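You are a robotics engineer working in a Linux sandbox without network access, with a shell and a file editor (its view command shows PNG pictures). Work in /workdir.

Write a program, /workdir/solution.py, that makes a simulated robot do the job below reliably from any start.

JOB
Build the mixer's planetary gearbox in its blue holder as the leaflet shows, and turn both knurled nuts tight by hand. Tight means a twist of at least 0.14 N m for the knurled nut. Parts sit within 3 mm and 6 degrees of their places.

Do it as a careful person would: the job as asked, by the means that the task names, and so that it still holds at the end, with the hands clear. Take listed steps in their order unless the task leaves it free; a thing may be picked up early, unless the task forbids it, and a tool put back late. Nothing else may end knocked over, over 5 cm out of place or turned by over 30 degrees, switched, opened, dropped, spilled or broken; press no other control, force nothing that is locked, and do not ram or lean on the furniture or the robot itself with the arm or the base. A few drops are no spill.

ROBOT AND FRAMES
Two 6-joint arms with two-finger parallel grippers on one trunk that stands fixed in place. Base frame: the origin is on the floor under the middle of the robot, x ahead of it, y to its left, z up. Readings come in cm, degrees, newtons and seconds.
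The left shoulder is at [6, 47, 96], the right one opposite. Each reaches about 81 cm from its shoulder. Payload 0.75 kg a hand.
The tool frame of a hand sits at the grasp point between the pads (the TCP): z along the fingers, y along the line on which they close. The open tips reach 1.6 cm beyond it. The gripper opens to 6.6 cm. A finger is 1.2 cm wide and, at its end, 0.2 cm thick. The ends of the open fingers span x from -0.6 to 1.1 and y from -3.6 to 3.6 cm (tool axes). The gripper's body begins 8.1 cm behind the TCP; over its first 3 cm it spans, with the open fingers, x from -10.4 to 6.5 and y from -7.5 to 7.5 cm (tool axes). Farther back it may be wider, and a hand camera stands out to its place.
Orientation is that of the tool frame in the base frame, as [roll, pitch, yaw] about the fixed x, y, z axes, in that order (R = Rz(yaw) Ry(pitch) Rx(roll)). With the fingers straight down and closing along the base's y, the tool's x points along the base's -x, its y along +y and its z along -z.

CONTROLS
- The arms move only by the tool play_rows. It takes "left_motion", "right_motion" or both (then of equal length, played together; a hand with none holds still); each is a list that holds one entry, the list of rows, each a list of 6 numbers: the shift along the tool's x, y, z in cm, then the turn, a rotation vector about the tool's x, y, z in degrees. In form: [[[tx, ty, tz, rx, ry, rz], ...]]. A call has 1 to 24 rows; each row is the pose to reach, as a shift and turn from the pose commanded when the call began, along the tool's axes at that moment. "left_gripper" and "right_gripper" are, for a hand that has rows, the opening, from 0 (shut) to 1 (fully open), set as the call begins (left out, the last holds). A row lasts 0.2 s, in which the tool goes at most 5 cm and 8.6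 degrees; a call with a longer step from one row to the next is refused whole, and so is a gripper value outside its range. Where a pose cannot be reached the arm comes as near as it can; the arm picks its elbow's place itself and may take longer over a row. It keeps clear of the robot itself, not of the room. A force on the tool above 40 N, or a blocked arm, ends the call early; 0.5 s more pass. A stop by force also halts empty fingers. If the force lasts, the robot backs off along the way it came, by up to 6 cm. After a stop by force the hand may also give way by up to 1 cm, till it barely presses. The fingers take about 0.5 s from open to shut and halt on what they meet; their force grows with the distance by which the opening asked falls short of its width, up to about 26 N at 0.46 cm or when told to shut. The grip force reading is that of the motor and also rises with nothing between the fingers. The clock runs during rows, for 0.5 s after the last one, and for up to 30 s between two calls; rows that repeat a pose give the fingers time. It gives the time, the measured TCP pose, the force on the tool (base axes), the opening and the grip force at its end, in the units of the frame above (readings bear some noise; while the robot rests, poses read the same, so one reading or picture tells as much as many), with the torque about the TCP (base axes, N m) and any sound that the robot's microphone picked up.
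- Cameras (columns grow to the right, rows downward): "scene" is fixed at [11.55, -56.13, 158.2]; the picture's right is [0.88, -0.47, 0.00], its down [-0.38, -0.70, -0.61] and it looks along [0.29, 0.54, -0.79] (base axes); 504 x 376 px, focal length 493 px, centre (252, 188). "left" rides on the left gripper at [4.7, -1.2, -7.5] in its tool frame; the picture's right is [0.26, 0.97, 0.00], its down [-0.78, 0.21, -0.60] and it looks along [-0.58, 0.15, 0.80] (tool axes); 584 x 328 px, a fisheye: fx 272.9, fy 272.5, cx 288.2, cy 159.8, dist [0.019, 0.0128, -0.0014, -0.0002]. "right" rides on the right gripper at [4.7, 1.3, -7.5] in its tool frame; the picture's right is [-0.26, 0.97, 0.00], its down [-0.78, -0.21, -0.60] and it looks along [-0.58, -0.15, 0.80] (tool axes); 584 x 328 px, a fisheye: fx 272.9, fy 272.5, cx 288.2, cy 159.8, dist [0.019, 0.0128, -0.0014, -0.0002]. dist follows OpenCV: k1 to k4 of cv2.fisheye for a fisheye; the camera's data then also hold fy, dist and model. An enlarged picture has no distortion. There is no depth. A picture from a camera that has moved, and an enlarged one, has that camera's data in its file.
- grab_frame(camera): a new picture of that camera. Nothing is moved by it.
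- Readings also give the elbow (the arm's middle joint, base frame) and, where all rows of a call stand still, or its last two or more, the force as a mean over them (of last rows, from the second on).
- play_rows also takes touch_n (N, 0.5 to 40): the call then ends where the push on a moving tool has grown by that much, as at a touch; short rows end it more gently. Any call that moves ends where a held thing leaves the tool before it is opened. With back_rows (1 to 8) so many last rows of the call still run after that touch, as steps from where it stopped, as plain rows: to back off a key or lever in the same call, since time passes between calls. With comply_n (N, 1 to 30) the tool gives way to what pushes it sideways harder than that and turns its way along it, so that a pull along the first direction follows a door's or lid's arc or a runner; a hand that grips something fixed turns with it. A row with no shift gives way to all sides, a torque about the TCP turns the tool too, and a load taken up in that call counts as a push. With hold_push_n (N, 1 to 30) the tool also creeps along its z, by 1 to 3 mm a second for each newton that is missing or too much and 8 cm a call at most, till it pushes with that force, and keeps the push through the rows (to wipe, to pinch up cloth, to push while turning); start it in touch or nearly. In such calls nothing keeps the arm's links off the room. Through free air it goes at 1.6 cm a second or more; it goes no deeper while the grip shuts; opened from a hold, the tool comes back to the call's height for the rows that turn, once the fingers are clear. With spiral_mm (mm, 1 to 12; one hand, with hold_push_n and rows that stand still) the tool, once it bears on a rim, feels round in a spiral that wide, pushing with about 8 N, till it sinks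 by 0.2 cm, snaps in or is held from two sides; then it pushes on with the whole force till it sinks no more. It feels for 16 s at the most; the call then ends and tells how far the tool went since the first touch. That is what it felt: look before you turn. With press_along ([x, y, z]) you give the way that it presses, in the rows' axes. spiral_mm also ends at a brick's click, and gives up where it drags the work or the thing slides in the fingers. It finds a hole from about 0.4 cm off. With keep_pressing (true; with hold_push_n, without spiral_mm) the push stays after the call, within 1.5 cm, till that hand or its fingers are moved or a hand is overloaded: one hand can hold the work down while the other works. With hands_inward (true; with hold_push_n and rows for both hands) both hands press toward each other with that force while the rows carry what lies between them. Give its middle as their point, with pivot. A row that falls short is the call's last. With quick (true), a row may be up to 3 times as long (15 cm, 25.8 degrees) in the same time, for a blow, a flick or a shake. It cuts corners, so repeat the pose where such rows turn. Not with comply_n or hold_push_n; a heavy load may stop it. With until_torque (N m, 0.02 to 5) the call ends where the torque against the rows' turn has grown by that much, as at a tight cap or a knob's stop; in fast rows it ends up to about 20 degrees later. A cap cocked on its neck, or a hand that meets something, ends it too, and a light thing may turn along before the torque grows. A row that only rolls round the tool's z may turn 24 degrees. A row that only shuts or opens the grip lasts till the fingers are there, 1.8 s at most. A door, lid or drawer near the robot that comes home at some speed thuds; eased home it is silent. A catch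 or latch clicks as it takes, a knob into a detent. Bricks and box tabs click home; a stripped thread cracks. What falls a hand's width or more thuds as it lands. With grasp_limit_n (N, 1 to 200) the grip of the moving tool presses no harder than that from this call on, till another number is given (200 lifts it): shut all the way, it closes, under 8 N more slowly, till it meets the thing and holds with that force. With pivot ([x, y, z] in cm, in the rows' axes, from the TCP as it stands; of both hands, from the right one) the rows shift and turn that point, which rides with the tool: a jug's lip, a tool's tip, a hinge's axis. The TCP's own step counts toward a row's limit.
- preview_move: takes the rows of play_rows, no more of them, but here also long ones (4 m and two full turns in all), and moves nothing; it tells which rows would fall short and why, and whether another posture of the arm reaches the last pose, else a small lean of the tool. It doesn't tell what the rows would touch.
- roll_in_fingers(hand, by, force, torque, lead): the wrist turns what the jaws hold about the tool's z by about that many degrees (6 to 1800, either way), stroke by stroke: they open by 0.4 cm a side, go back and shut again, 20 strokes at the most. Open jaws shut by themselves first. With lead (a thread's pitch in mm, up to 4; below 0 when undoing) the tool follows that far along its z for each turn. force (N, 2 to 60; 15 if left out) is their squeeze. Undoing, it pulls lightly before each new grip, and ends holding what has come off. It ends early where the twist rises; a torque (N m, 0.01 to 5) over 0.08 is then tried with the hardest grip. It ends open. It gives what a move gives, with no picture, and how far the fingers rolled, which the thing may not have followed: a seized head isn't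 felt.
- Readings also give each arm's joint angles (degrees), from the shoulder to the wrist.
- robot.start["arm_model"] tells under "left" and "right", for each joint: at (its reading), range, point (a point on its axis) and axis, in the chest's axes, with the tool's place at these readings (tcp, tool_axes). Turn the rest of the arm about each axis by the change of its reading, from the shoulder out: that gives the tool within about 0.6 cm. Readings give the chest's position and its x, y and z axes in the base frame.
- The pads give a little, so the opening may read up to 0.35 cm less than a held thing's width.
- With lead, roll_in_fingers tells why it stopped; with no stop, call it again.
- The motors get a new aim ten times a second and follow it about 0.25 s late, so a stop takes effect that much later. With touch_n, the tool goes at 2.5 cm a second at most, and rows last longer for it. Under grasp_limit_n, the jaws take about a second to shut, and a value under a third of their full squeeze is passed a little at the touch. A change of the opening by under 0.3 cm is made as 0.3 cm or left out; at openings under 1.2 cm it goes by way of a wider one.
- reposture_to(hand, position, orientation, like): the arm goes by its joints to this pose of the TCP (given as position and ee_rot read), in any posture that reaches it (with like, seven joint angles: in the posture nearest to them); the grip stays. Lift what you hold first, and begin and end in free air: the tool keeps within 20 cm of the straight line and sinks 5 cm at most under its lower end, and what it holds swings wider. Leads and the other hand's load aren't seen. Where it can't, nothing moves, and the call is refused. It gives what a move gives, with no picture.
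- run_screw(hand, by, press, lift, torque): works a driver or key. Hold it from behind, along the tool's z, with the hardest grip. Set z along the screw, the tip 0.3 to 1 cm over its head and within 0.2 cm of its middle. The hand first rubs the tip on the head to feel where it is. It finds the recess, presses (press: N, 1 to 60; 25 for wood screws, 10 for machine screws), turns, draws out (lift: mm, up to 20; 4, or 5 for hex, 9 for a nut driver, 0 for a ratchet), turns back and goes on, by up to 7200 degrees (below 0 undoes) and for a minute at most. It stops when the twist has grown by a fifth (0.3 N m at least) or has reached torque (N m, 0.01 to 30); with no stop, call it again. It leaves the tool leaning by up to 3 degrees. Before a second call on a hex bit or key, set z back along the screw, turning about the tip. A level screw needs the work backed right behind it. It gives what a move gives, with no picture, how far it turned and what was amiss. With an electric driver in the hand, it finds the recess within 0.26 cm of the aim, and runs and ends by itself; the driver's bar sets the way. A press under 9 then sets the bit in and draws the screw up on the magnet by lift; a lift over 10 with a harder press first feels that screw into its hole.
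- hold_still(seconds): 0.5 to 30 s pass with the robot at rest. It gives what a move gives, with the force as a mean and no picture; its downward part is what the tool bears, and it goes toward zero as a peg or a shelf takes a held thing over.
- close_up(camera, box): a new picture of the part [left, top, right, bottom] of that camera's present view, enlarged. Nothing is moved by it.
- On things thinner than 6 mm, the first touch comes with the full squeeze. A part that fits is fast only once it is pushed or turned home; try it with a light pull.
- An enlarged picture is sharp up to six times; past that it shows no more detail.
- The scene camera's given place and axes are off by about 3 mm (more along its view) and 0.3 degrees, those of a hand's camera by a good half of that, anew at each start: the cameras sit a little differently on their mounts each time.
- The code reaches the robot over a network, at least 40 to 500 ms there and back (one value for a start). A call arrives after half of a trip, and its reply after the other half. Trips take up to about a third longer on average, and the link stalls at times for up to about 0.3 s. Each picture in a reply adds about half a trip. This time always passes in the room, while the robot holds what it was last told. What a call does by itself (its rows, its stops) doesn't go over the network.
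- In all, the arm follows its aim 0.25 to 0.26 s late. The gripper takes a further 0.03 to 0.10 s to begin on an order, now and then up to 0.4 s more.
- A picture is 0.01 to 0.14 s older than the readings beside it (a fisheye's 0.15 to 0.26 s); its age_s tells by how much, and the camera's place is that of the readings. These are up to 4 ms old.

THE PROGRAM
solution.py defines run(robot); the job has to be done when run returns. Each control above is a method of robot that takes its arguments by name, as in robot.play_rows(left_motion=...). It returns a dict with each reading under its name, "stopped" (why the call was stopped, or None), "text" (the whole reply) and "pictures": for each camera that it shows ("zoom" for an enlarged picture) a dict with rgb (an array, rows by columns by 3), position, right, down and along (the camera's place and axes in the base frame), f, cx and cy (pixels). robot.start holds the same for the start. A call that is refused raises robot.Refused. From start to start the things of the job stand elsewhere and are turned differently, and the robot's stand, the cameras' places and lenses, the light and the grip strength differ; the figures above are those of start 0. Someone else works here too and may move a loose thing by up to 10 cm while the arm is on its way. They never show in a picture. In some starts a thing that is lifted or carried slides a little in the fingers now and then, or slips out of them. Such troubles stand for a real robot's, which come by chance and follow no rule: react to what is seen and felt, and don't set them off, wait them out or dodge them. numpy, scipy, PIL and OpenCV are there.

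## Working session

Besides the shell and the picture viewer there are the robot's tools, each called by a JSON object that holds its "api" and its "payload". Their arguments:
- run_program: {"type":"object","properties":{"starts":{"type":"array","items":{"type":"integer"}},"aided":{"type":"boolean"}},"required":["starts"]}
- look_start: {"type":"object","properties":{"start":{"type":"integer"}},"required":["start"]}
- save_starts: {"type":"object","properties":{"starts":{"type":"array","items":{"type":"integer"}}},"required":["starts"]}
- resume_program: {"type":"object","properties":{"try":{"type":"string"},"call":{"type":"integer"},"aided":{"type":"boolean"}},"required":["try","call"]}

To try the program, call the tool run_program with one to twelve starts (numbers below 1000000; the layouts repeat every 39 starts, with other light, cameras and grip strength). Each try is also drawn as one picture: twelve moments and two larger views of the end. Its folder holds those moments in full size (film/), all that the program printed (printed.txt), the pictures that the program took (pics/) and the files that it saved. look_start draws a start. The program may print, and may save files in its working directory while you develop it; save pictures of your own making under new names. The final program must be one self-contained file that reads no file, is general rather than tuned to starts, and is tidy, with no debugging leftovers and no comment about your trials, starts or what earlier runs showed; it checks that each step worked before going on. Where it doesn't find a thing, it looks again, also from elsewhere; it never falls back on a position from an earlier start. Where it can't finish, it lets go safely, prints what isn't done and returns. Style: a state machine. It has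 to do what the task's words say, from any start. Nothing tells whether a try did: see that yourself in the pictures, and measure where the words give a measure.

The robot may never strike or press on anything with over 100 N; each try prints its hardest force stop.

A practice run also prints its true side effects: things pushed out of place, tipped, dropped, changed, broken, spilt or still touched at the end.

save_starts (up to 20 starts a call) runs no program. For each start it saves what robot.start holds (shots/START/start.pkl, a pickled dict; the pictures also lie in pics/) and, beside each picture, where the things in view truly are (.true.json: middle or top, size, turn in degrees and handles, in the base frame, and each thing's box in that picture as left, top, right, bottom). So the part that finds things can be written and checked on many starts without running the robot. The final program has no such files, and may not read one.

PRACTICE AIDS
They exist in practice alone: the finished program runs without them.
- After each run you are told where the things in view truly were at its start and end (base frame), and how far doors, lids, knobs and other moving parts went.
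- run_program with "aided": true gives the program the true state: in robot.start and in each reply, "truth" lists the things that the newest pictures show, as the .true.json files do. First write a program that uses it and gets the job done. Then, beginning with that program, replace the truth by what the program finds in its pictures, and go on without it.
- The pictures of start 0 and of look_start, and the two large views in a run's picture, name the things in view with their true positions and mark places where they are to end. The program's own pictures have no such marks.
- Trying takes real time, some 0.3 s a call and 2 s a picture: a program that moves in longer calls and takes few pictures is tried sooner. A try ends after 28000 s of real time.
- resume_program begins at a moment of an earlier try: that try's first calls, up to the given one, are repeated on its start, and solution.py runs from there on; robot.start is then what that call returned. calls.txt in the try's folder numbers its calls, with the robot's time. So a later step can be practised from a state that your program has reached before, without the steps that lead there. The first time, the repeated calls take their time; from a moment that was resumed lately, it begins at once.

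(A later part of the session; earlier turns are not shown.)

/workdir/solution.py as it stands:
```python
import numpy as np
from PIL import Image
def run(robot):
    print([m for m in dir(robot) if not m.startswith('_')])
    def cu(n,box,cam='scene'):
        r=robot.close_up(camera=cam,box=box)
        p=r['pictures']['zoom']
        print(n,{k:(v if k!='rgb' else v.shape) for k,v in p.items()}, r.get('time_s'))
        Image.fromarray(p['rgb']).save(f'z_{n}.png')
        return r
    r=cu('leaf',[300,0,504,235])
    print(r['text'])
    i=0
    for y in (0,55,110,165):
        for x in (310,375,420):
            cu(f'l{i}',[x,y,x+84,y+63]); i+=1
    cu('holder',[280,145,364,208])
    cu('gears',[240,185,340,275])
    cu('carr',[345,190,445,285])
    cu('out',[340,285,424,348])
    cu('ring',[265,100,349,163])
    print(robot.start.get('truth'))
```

View /workdir/v/a.png

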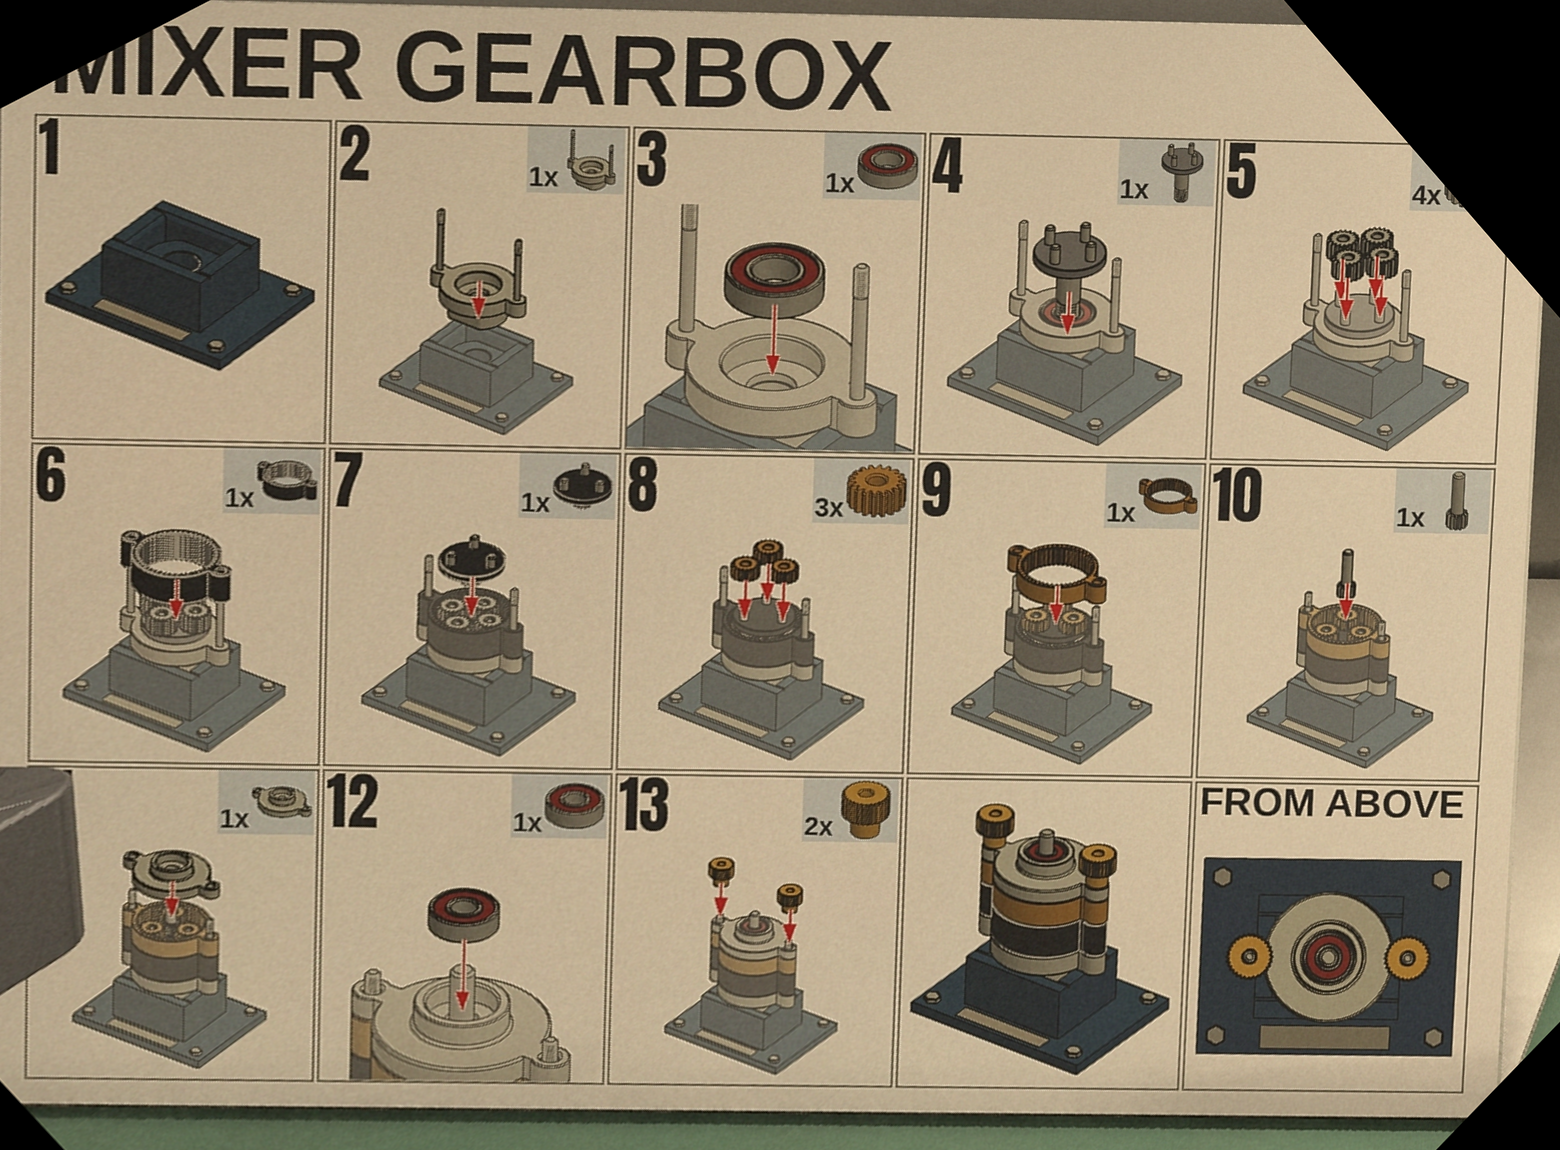

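```bash
cd /workdir; cat > tile.py <<'E'
#!/usr/bin/env python3
"""tile.py out cols scale files... : contact sheet"""
import sys, cv2, numpy as np, os
def tile(ims, cols, scale=1.0, labels=None):
    ims=[cv2.resize(i,None,fx=scale,fy=scale,interpolation=cv2.INTER_AREA if scale<1 else cv2.INTER_CUBIC) if scale!=1 else i for i in ims]
    H=max(i.shape[0] for i in ims); W=max(i.shape[1] for i in ims)
    rows=(len(ims)+cols-1)//cols
    o=np.zeros((rows*H,cols*W,3),np.uint8)
    for k,i in enumerate(ims):
        if i.ndim==2: i=cv2.cvtColor(i,cv2.COLOR_GRAY2BGR)
        y,x=(k//cols)*H,(k%cols)*W
        o[y:y+i.shape[0],x:x+i.shape[1]]=i
        if labels: 
            cv2.putText(o,labels[k],(x+3,y+14),0,0.45,(0,0,0),3); cv2.putText(o,labels[k],(x+3,y+14),0,0.45,(0,255,255),1)
    return o
if __name__=='__main__':
    out,cols,scale=sys.argv[1],int(sys.argv[2]),float(sys.argv[3])
    fs=sys.argv[4:]
    cv2.imwrite(out,tile([cv2.imread(f) for f in fs],cols,scale,[os.path.basename(f)[:-4] for f in fs]))
E
python3 tile.py v/a.png 3 1 runs/003_start0/z_{holder,gears,carr,out,ring}.png
python3 - <<'E'
import json
for s in range(20):
    t=json.load(open(f'/workdir/shots/{s}/pics/000_scene.true.json'))['things']
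    seen={}
    for c in ('scene','left','right'):
        for x in json.load(open(f'/workdir/shots/{s}/pics/000_{c}.true.json'))['things']:
            seen[(x['name'],tuple(x['centre']))]=x
    j=json.load(open(f'/workdir/shots/{s}/pics/000_scene.json'))
    ab=lambda n:''.join(w[0] for w in n.split())
    print(s,len(seen),'z0',min(x['foot_top_z'][0] for x in seen.values()),'cam',j['position'],j['f'],' '.join(f"{ab(x['name'])}({x['centre'][0]:.0f},{x['centre'][1]:.0f}{',T' if x['tilt'] else ''}{',^' if x['foot_top_z'][0]>min(x['foot_top_z'][0] for x in seen.values())+.3 else ''})" for x in seen.values()))
E
```

```text
0 16 z0 74.0 cam [11.55, -56.13, 158.2] 493.1 gh(44,5) lbb(61,3) oc(48,-38) bpc(59,-26,^) mp(46,-5) spg(40,-16) spg(40,-20) spg(53,-24) spg(42,-36) bpg(45,-10) bpg(41,-10) bpg(46,-18) tbrg(43,21) sbrg(58,12) gec(64,27) sbb(37,-5)
1 16 z0 74.0 cam [5.56, -7.34, 179.48] 467.4 gh(35,3) lbb(45,25) oc(37,-41) bpc(48,-28,^) mp(51,-4) spg(30,-7) spg(37,-24) spg(40,-33) spg(27,-16) bpg(37,-8) bpg(35,-12) bpg(44,-14) tbrg(33,23) sbrg(40,14) gec(54,25) sbb(58,-35)
2 16 z0 74.0 cam [9.53, 2.52, 178.86] 497.1 gh(33,3) lbb(29,11) oc(40,-39) bpc(51,-21,^) mp(33,-14) spg(29,-12) spg(33,-18) spg(34,-29) spg(45,-30) bpg(38,-4) bpg(32,-6) bpg(45,-19) tbrg(36,29) sbrg(38,16) gec(59,30) sbb(61,-28)
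3 16 z0 74.0 cam [9.07, -69.9, 118.22] 510.5 gh(41,35) lbb(40,24) oc(40,-23) bpc(55,-9,^) mp(38,12,^) spg(33,0) spg(37,8) spg(45,-22) spg(36,-16) bpg(37,12) bpg(45,-1) bpg(41,-8) tbrg(50,39) sbrg(53,27) gec(61,38) sbb(41,2)
4 16 z0 74.0 cam [1.01, 5.37, 172.82] 516.5 gh(34,19) lbb(28,7) oc(44,18) bpc(49,-17,^) mp(31,1,^) spg(37,7) spg(41,-20) spg(31,-14) spg(33,-21) bpg(35,11) bpg(30,2) bpg(39,-14) tbrg(31,32) sbrg(46,28) gec(58,37) sbb(58,-18)
5 16 z0 74.0 cam [-0.2, -94.59, 156.62] 516.5 gh(32,18) lbb(37,4) oc(46,-4,^) bpc(49,-19,^) mp(31,-12) spg(39,-16) spg(34,-22) spg(27,-18) spg(29,-24) bpg(32,1) bpg(39,-11) bpg(34,-16) tbrg(36,32) sbrg(46,15) gec(56,28) sbb(30,-32)
6 16 z0 74.0 cam [1.92, -15.6, 172.92] 503.7 gh(35,2) lbb(32,-9) oc(44,-8) bpc(56,-30,^) mp(57,-44) spg(35,-21) spg(45,-31) spg(40,-33) spg(48,-39) bpg(43,-14) bpg(39,-20) bpg(41,-27) tbrg(37,14) sbrg(48,4) gec(49,15) sbb(34,-15)
7 16 z0 74.0 cam [16.34, 71.23, 134.37] 509.4 gh(44,15) lbb(54,11) oc(41,6) bpc(56,-18,^) mp(44,-13) spg(36,-10) spg(36,-20) spg(32,-15) spg(50,-32) bpg(41,-6) bpg(40,-2) bpg(45,-9) tbrg(38,29) sbrg(47,28) gec(56,28) sbb(41,-26)
8 16 z0 74.0 cam [14.27, -69.02, 142.93] 491.9 gh(49,14) lbb(44,-20) oc(50,-34) bpc(55,-19,^) spg(34,-10) spg(36,-17) spg(44,-30) spg(36,-26) bpg(40,-2) bpg(41,-8) bpg(49,-20) tbrg(37,29) sbrg(48,25) gec(58,30) sbb(39,7) kn(47,-14)
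9 16 z0 74.0 cam [4.44, -77.37, 120.46] 465.5 gh(43,12) lbb(33,7) oc(36,-29) bpc(50,-19,^) mp(56,-30) spg(35,-0) spg(27,-16) spg(34,-21) spg(28,-25) bpg(36,-5) bpg(28,-3) bpg(36,-14) tbrg(35,22) sbrg(46,30) gec(63,29) sbb(31,-9)
10 16 z0 74.0 cam [14.87, 65.7, 135.8] 469.5 gh(40,8) lbb(41,-2) oc(56,11) bpc(60,-22,^) mp(44,-6) spg(40,-12) spg(38,-17) spg(40,-32) spg(44,-38) bpg(48,-9) bpg(54,-19) bpg(55,-26) tbrg(42,21) sbrg(52,24) gec(70,24) sbb(45,-16)
11 16 z0 74.0 cam [-0.61, -4.05, 179.01] 516.5 gh(36,6) lbb(43,3) oc(41,-33) bpc(56,-20,^) mp(32,-7) spg(37,-10) spg(42,-22) spg(32,-22) spg(46,-30) bpg(44,-8) bpg(38,-6) bpg(37,-16) tbrg(36,18) sbrg(49,16) gec(42,29) sbb(62,-36)
12 16 z0 74.0 cam [-15.21, -50.78, 142.53] 487.0 gh(36,12) lbb(28,12) oc(40,-28) bpc(50,-19,^) mp(34,-18) spg(37,-21) spg(28,-10) spg(30,-21) spg(32,-30) bpg(44,-10) bpg(38,-10) bpg(33,-10) tbrg(32,26) sbrg(55,24) gec(46,34) sbb(35,0)
13 16 z0 74.0 cam [25.22, 62.61, 152.42] 441.7 gh(38,5) lbb(55,19) oc(60,0) bpc(60,-18,^) mp(45,-3) spg(41,-5) spg(42,-19) spg(45,-29) spg(52,-26) bpg(46,7) bpg(43,-9) bpg(46,-18) tbrg(43,25) sbrg(52,27) gec(67,29) sbb(58,12)
14 16 z0 74.0 cam [10.28, 85.0, 135.44] 506.2 gh(35,20) lbb(52,13) oc(32,-22) bpc(49,-9,^) mp(36,-10,^) spg(31,8) spg(32,0) spg(38,-15) spg(30,-9) bpg(37,10) bpg(32,13) bpg(36,-2) tbrg(38,34) sbrg(47,27) gec(52,42) sbb(36,-9)
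15 16 z0 74.0 cam [15.86, -69.33, 141.18] 477.2 gh(49,19) lbb(34,16) oc(47,-31) bpc(56,-14,^) mp(47,4,^) spg(37,-6) spg(41,-20) spg(39,-14) spg(34,-10) bpg(38,5) bpg(45,-3) bpg(43,-13) tbrg(37,35) sbrg(46,33) gec(60,33) sbb(34,-1)
16 16 z0 74.0 cam [4.42, -78.13, 113.12] 503.7 gh(33,11) lbb(47,18) oc(50,8) bpc(49,-16,^) mp(53,2) spg(40,-17) spg(32,4) spg(29,-13) spg(37,-30) bpg(40,13) bpg(36,-1) bpg(39,-10) tbrg(30,34) sbrg(41,30) gec(62,34) sbb(58,-19)
17 16 z0 74.0 cam [12.06, -7.57, 180.39] 459.2 gh(32,9) lbb(44,9) oc(32,-42) bpc(50,-24,^) mp(46,-0,^) spg(34,-15) spg(29,-9) spg(33,-26) spg(30,-21) bpg(37,-11) bpg(43,-19) bpg(44,-14) tbrg(29,24) sbrg(41,20) gec(62,22) sbb(35,-1)
18 16 z0 74.0 cam [6.69, -77.22, 115.15] 516.5 gh(50,21) lbb(36,5) oc(40,-20) bpc(54,-16,^) mp(61,-25) spg(38,-12) spg(33,-10) spg(45,-24) spg(39,-27) bpg(40,12) bpg(36,-0) bpg(46,-9) tbrg(40,24) sbrg(43,35) gec(54,34) sbb(60,-28)
19 16 z0 72.1 cam [-6.92, -76.75, 135.39] 443.1 gh(34,-2,^) lbb(42,0,^) oc(52,-8,T) bpc(50,-29,^) mp(49,-45,^) spg(31,-16,^) spg(37,-29,^) spg(43,-24,^) spg(42,-42,^) bpg(37,-15,^) bpg(30,-10,^) bpg(29,-22,^) tbrg(30,17,^) sbrg(46,11,^) gec(58,22,^) sbb(62,-37,^)
```

View /workdir/v/a.png

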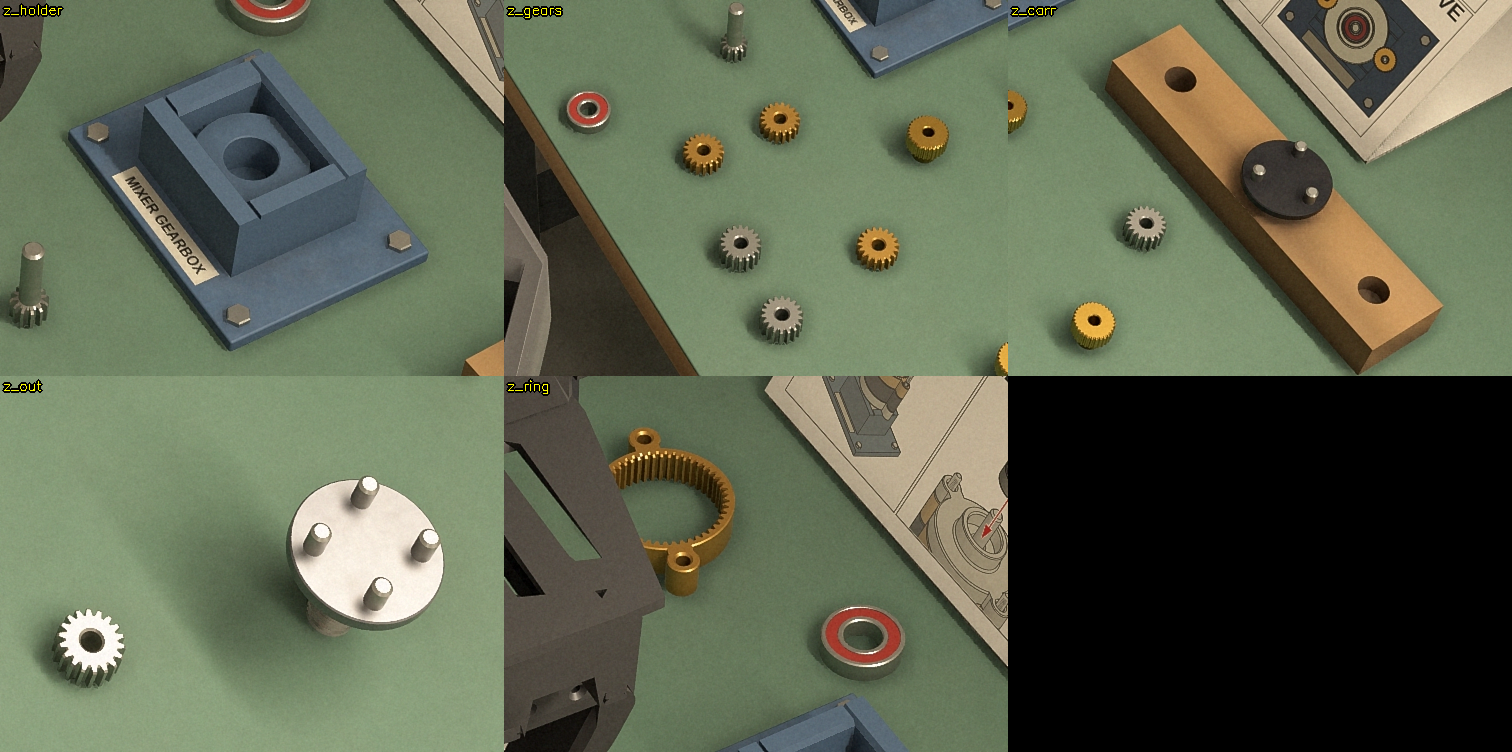

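```bash
cd /workdir; python3 - <<'E'
import json
for s in range(20):
    seen={}
    for c in ('scene','left','right'):
        for x in json.load(open(f'/workdir/shots/{s}/pics/000_{c}.true.json'))['things']:
            seen.setdefault((x['name'],tuple(x['centre'])),x)
    for x in seen.values():
        if (abs(x['foot_top_z'][0]-74)>.05 and x['name']!='black planet carrier') or x['tilt'] or 'nut' in x['name'] or (x['name']=='black planet carrier' and x['foot_top_z'][0]!=76): print(s,x)
E
python3 tile.py v/a.png 3 1 shots/{3,4,5,14,15,17,19,8,13}/pics/000_scene.png
```

```text
3 {'name': 'motor pinion', 'centre': [37.6, 11.6, 76.8], 'size': [1.1, 1.1, 3.8], 'yaw': 41.0, 'tilt': 0, 'foot_top_z': [74.9, 78.7], 'box': [206, 216, 214, 236]}
4 {'name': 'motor pinion', 'centre': [30.7, 1.1, 76.8], 'size': [1.1, 1.1, 3.8], 'yaw': 9.0, 'tilt': 0, 'foot_top_z': [74.9, 78.7], 'box': [284, 203, 291, 213]}
5 {'name': 'output carrier', 'centre': [45.5, -3.8, 77.6], 'size': [4.3, 4.3, 6.0], 'yaw': 40.0, 'tilt': 0, 'foot_top_z': [74.6, 80.6], 'box': [300, 183, 318, 207]}
8 {'name': 'knurled nut', 'centre': [46.9, -14.1, 74.9], 'size': [2.0, 2.0, 1.9], 'yaw': 84.0, 'tilt': 0, 'foot_top_z': [74.0, 75.9], 'box': [311, 244, 322, 257]}
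14 {'name': 'motor pinion', 'centre': [35.8, -9.8, 76.6], 'size': [1.1, 1.1, 3.8], 'yaw': 53.0, 'tilt': 0, 'foot_top_z': [74.7, 78.5], 'box': [284, 150, 290, 167]}
15 {'name': 'motor pinion', 'centre': [46.6, 3.7, 76.5], 'size': [1.1, 1.1, 3.8], 'yaw': -158.0, 'tilt': 0, 'foot_top_z': [74.6, 78.4], 'box': [290, 192, 297, 208]}
17 {'name': 'motor pinion', 'centre': [46.5, -0.2, 76.5], 'size': [1.1, 1.1, 3.8], 'yaw': -164.0, 'tilt': 0, 'foot_top_z': [74.6, 78.4], 'box': [253, 122, 259, 131]}
19 {'name': 'output carrier', 'centre': [52.2, -7.7, 75.6], 'size': [4.3, 4.3, 6.0], 'yaw': 46.0, 'tilt': 71, 'foot_top_z': [72.1, 79.0], 'box': [294, 186, 315, 204]}
```

View /workdir/v/a.png

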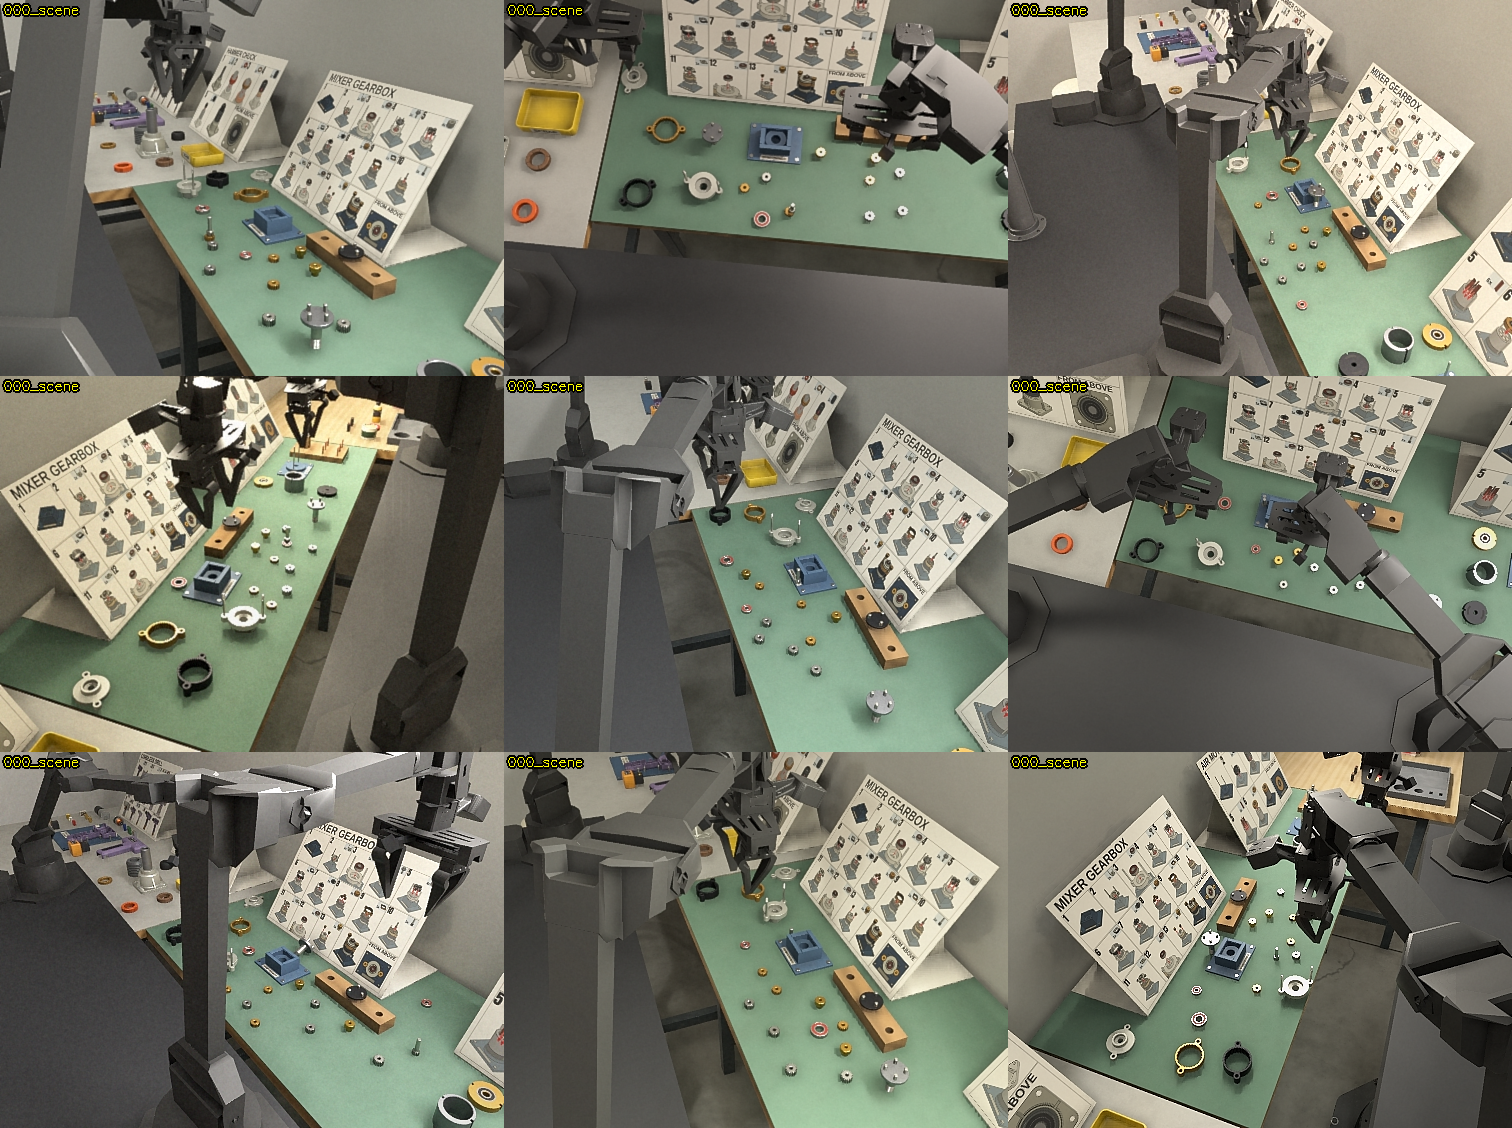

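```bash
mkdir -p /workdir/dev; cd /workdir; cat > dev/base.py <<'E'
import numpy as np, cv2, pickle, time
from scipy.spatial.transform import Rotation as Rot
np.set_printoptions(precision=3, suppress=True, linewidth=200)
def rpy(r): return Rot.from_euler('xyz', r, degrees=True).as_matrix()
def rotv(v): return Rot.from_rotvec(np.asarray(v,float), degrees=True).as_matrix()
def logr(R): return Rot.from_matrix(R).as_rotvec(degrees=True)
DOWN=np.diag([-1.,1,-1])
def down(yaw=0): return rotv([0,0,yaw])@DOWN
class Dev:
    def __init__(s, robot):
        s.robot=robot; s.r=robot.start; s.log=[]
        s.cmd={h:s.pose(h) for h in ('left','right')}
        s.t0=time.time()
    def pose(s,h): return np.array(s.r[h+'_position'],float), rpy(s.r[h+'_ee_rot'])
    def call(s,name,tag=None,**k):
        t=time.time()
        r=getattr(s.robot,name)(**k)
        if 'left_position' in r: s.r=r
        s.log.append(dict(name=name,tag=tag,args=k,r=dict(r),state={a:b for a,b in s.r.items() if a!='pictures'},dt=time.time()-t,cmd=dict(s.cmd)))
        return r
    def rows(s,h,p,R,step=3.0,turn=7.0,n=None):
        p0,R0=s.cmd[h]
        d=R0.T@(np.asarray(p,float)-p0); w=logr(R0.T@R)
        n=n or max(1,int(np.ceil(max(np.linalg.norm(d)/step,np.linalg.norm(w)/turn))))
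        return [[*map(float,d*(i+1)/n),*map(float,w*(i+1)/n)] for i in range(n)]
    def move(s,h,p,R=None,grip=None,step=3.0,hold=0,tag=None,**k):
        R=s.cmd[h][1] if R is None else R
        rows=s.rows(h,p,R,step)
        if len(rows)+hold>24:
            p0,R0=s.cmd[h]
            s.move(h,(p0+p)/2,R0@rotv(logr(R0.T@R)/2),grip,step,**k)
            return s.move(h,p,R,None,step,hold,tag,**k)
        rows+=[rows[-1]]*hold
        a={h+'_motion':[rows]}
        if grip is not None: a[h+'_gripper']=grip
        s.cmd[h]=(np.array(p,float),R)
        r=s.call('play_rows',tag,**a,**k)
        if r['stopped']: print('STOPPED',r['stopped'])
        return r
    def show(s,h,msg=''):
        p,R=s.pose(h); pc,Rc=s.cmd[h]
        print(msg,'t',s.r['time_s'],'p',p,'err',p-pc,'rerr',logr(R@Rc.T),'F',s.r[h+'_wrist_force'],'T',s.r[h+'_wrist_torque'],'o',s.r[h+'_opening'],s.r[h+'_finger_force'])
    def grab(s,cam,tag=None): return s.call('grab_frame',tag,camera=cam)['pictures'][cam]
    def zoom(s,cam,box,tag=None): return s.call('close_up',tag,camera=cam,box=[float(b) for b in box])['pictures']['zoom']
    def save(s): pickle.dump(dict(start=dict(s.robot.start),log=s.log),open('log.pkl','wb'))
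def project(c,P):
    d=np.asarray(P,float)-c['position']; x,y,z=d@c['right'],d@c['down'],d@c['along']
    if c.get('model')=='fisheye':
        r=np.hypot(x,y)+1e-12; th=np.arctan2(r,z); k=c['dist']; t2=th*th
        td=th*(1+t2*(k[0]+t2*(k[1]+t2*(k[2]+t2*k[3]))))
        return np.stack([c['cx']+c['f']*td*x/r,c['cy']+c['fy']*td*y/r],-1)
    return np.stack([c['cx']+c['f']*x/z,c['cy']+c.get('fy',c['f'])*y/z],-1)
E
cat > dev/e1.py <<'E'
def run(robot):
    d=Dev(robot)
    try:
        h='right'
        d.move('left',[33,35,105],down())
        print(d.r['text']); print(list(d.r['pictures']), d.log[-1]['dt'])
        d.show('left')
        d.move(h,[45,-5,95],down()); d.show(h)
        c=d.grab(h,'a'); print(d.log[-1]['dt'],d.log[-1]['r'].keys())
        d.move(h,[50,-2,88],down()); d.show(h)
        c=d.grab(h,'b')
        r=d.call('close_up','z',camera=h,box=[200,100,380,220]); print(r['text'],{k:(v if k!='rgb' else v.shape) for k,v in r['pictures']['zoom'].items()},d.log[-1]['dt'])
        r=d.call('close_up','z',camera=h,box=[20,20,120,80]); print(r['text'],{k:(v if k!='rgb' else v.shape) for k,v in r['pictures']['zoom'].items()},d.log[-1]['dt'])
        r=d.call('hold_still',seconds=2); d.show(h,'hold')
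        p=np.array([50,-2,88.])
        for ax in range(3):
            for sg,n in ((1,8),(-1,12),(1,4)):
                for i in range(n):
                    p[ax]+=0.1*sg
                    d.move(h,p); d.show(h,f'ax{ax}')
        print([round(l['dt'],2) for l in d.log])
    finally: d.save()
E
cat dev/base.py dev/e1.py > solution.py
```

```text
(no output)
```

{"api": "run_program", "payload": {"starts": [0]}}

```text
start 0: the program ran to its end; ended at 72 s after 80 calls; force stops 0; side effects: none; picture: runs/004_start0/film.png
truly, at the start (base frame, cm): gearbox housing middle [44.2, 5.1, 77.8], turned -60.0 degrees; large ball bearing middle [61.0, 3.0, 74.4], turned 16.0 degrees; output carrier middle [48.5, -38.4, 77.0], turned 148.0 degrees; black planet carrier middle [59.2, -25.6, 77.3], turned -87.0 degrees; motor pinion middle [45.6, -5.2, 75.9], turned -52.0 degrees; steel planet gear middle [39.9, -15.5, 74.6], turned 39.0 degrees; steel planet gear middle [39.6, -19.6, 74.6], turned -122.0 degrees; steel planet gear middle [53.1, -23.5, 74.6], turned -108.0 degrees; steel planet gear middle [41.5, -36.0, 74.6], turned 80.0 degrees; bronze planet gear middle [45.2, -10.2, 74.5], turned -110.0 degrees; bronze planet gear middle [41.1, -10.0, 74.5], turned -37.0 degrees; bronze planet gear middle [45.6, -18.5, 74.5], turned -70.0 degrees; tall black ring gear middle [42.6, 21.2, 75.0], turned 146.0 degrees; short bronze ring gear middle [57.8, 12.5, 74.7], turned -108.0 degrees; gearbox end cover middle [64.3, 27.4, 74.8], turned 60.0 degrees; small ball bearing middle [37.4, -5.1, 74.4], turned -64.0 degrees
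truly, at the end (base frame, cm): gearbox housing middle [44.2, 5.1, 77.8], turned -60.0 degrees; large ball bearing middle [61.0, 3.0, 74.4], turned 16.0 degrees; output carrier middle [48.5, -38.4, 77.0], turned 148.0 degrees; black planet carrier middle [59.2, -25.6, 77.3], turned -87.0 degrees; motor pinion middle [45.6, -5.2, 75.9], turned -52.0 degrees; steel planet gear middle [39.9, -15.5, 74.6], turned 39.0 degrees; steel planet gear middle [39.6, -19.6, 74.6], turned -122.0 degrees; steel planet gear middle [53.1, -23.5, 74.6], turned -108.0 degrees; steel planet gear middle [41.5, -36.0, 74.6], turned 80.0 degrees; bronze planet gear middle [45.2, -10.2, 74.5], turned -110.0 degrees; bronze planet gear middle [41.1, -10.0, 74.5], turned -37.0 degrees; bronze planet gear middle [45.6, -18.5, 74.5], turned -70.0 degrees; tall black ring gear middle [42.6, 21.2, 75.0], turned 146.0 degrees; short bronze ring gear middle [57.8, 12.5, 74.7], turned -108.0 degrees; gearbox end cover middle [64.3, 27.4, 74.8], turned 60.0 degrees; small ball bearing middle [37.4, -5.1, 74.4], turned -64.0 degrees
7 94.98] err [-5.2  -3.17  6.38] rerr [-0.5    0.5   -0.098] F [5.1, 6.1, 0.5] T [-0.12, 0.13, 0.04] o 6.6 0.1
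ax2 t 60.2 p [44.79 -5.16 95.08] err [-5.21 -3.16  6.58] rerr [-0.4    0.4   -0.099] F [-5.6, -6.7, -1.8] T [0.14, -0.11, 0.0] o 6.6 0.0
ax2 t 61.1 p [44.79 -5.16 95.15] err [-5.21 -3.16  6.75] rerr [-0.3    0.3   -0.099] F [-4.5, -6.3, -1.2] T [0.05, -0.06, 0.01] o 6.6 0.0
ax2 t 62.2 p [44.77 -5.2  94.17] err [-5.23 -3.2   5.87] rerr [-0.899  0.901 -0.093] F [-1.3, -0.7, -2.7] T [0.12, -0.06, 0.05] o 6.6 0.1
ax2 t 63.1 p [44.8  -5.15 94.32] err [-5.2  -3.15  6.12] rerr [-0.799  0.701 -0.095] F [8.1, 8.6, 2.1] T [-0.13, 0.16, -0.02] o 6.6 0.0
ax2 t 63.9 p [44.72 -5.23 93.62] err [-5.28 -3.23  5.52] rerr [-1.199  1.101 -0.088] F [12.8, 12.3, 1.9] T [-0.12, 0.11, 0.04] o 6.6 0.1
ax2 t 64.8 p [44.73 -5.22 93.56] err [-5.27 -3.22  5.56] rerr [-1.199  1.201 -0.087] F [12.0, 11.9, 1.3] T [-0.14, 0.14, 0.03] o 6.6 0.1
ax2 t 65.7 p [44.74 -5.22 93.38] err [-5.26 -3.22  5.48] rerr [-1.199  1.101 -0.088] F [12.0, 12.5, 1.4] T [-0.14, 0.13, -0.01] o 6.6 0.0
ax2 t 66.5 p [44.74 -5.21 93.57] err [-5.26 -3.21  5.77] rerr [-0.999  0.901 -0.092] F [-3.6, -2.7, -3.4] T [0.16, -0.12, 0.03] o 6.6 0.0
ax2 t 67.4 p [44.74 -5.19 93.3 ] err [-5.26 -3.19  5.6 ] rerr [-1.099  1.101 -0.089] F [11.3, 12.2, 1.6] T [-0.11, 0.15, 0.0] o 6.6 0.1
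ax2 t 68.2 p [44.71 -5.21 93.12] err [-5.29 -3.21  5.52] rerr [-1.199  1.101 -0.088] F [11.7, 12.6, 2.2] T [-0.2, 0.16, 0.02] o 6.6 0.0
ax2 t 69.1 p [44.71 -5.21 93.14] err [-5.29 -3.21  5.44] rerr [-1.199  1.101 -0.088] F [11.8, 12.0, 0.0] T [-0.13, 0.13, 0.0] o 6.6 0.0
ax2 t 69.9 p [44.69 -5.23 93.19] err [-5.31 -3.23  5.39] rerr [-1.199  1.101 -0.088] F [6.5, 7.3, -1.4] T [0.08, -0.03, 0.0] o 6.6 0.0
ax2 t 70.8 p [44.71 -5.19 93.77] err [-5.29 -3.19  5.87] rerr [-0.799  0.801 -0.094] F [-3.7, -4.2, -3.3] T [0.17, -0.13, -0.03] o 6.6 0.0
ax2 t 71.6 p [44.69 -5.21 93.81] err [-5.31 -3.21  5.81] rerr [-0.899  0.801 -0.094] F [-3.6, -2.7, -3.1] T [0.13, -0.15, 0.01] o 6.6 0.1
[1.26, 1.46, 1.09, 0.44, 0.99, 0.91, 0.84, 1.33, 0.4, 0.4, 0.39, 0.59, 0.4, 0.4, 0.55, 0.54, 0.54, 0.74, 0.65, 0.5, 0.41, 0.39, 0.4, 0.76, 0.43, 0.51, 0.45, 0.54, 0.42, 0.68, 0.42, 0.44, 0.39, 0.46, 0.45, 0.66, 0.39, 0.49, 0.41, 0.52, 0.43, 0.78, 0.38, 0.39, 0.49, 0.45, 0.43, 0.69, 0.4, 0.37, 0.44, 0.4, 0.45, 0.54, 0.43, 0.43, 0.39, 0.39, 0.57, 0.81, 0.62, 0.61, 0.59, 0.49, 0.59, 0.77, 0.62, 0.55, 0.82, 0.61, 0.63, 0.71, 0.6, 0.6, 0.6, 0.63, 0.58, 0.76, 0.57, 0.39]
```

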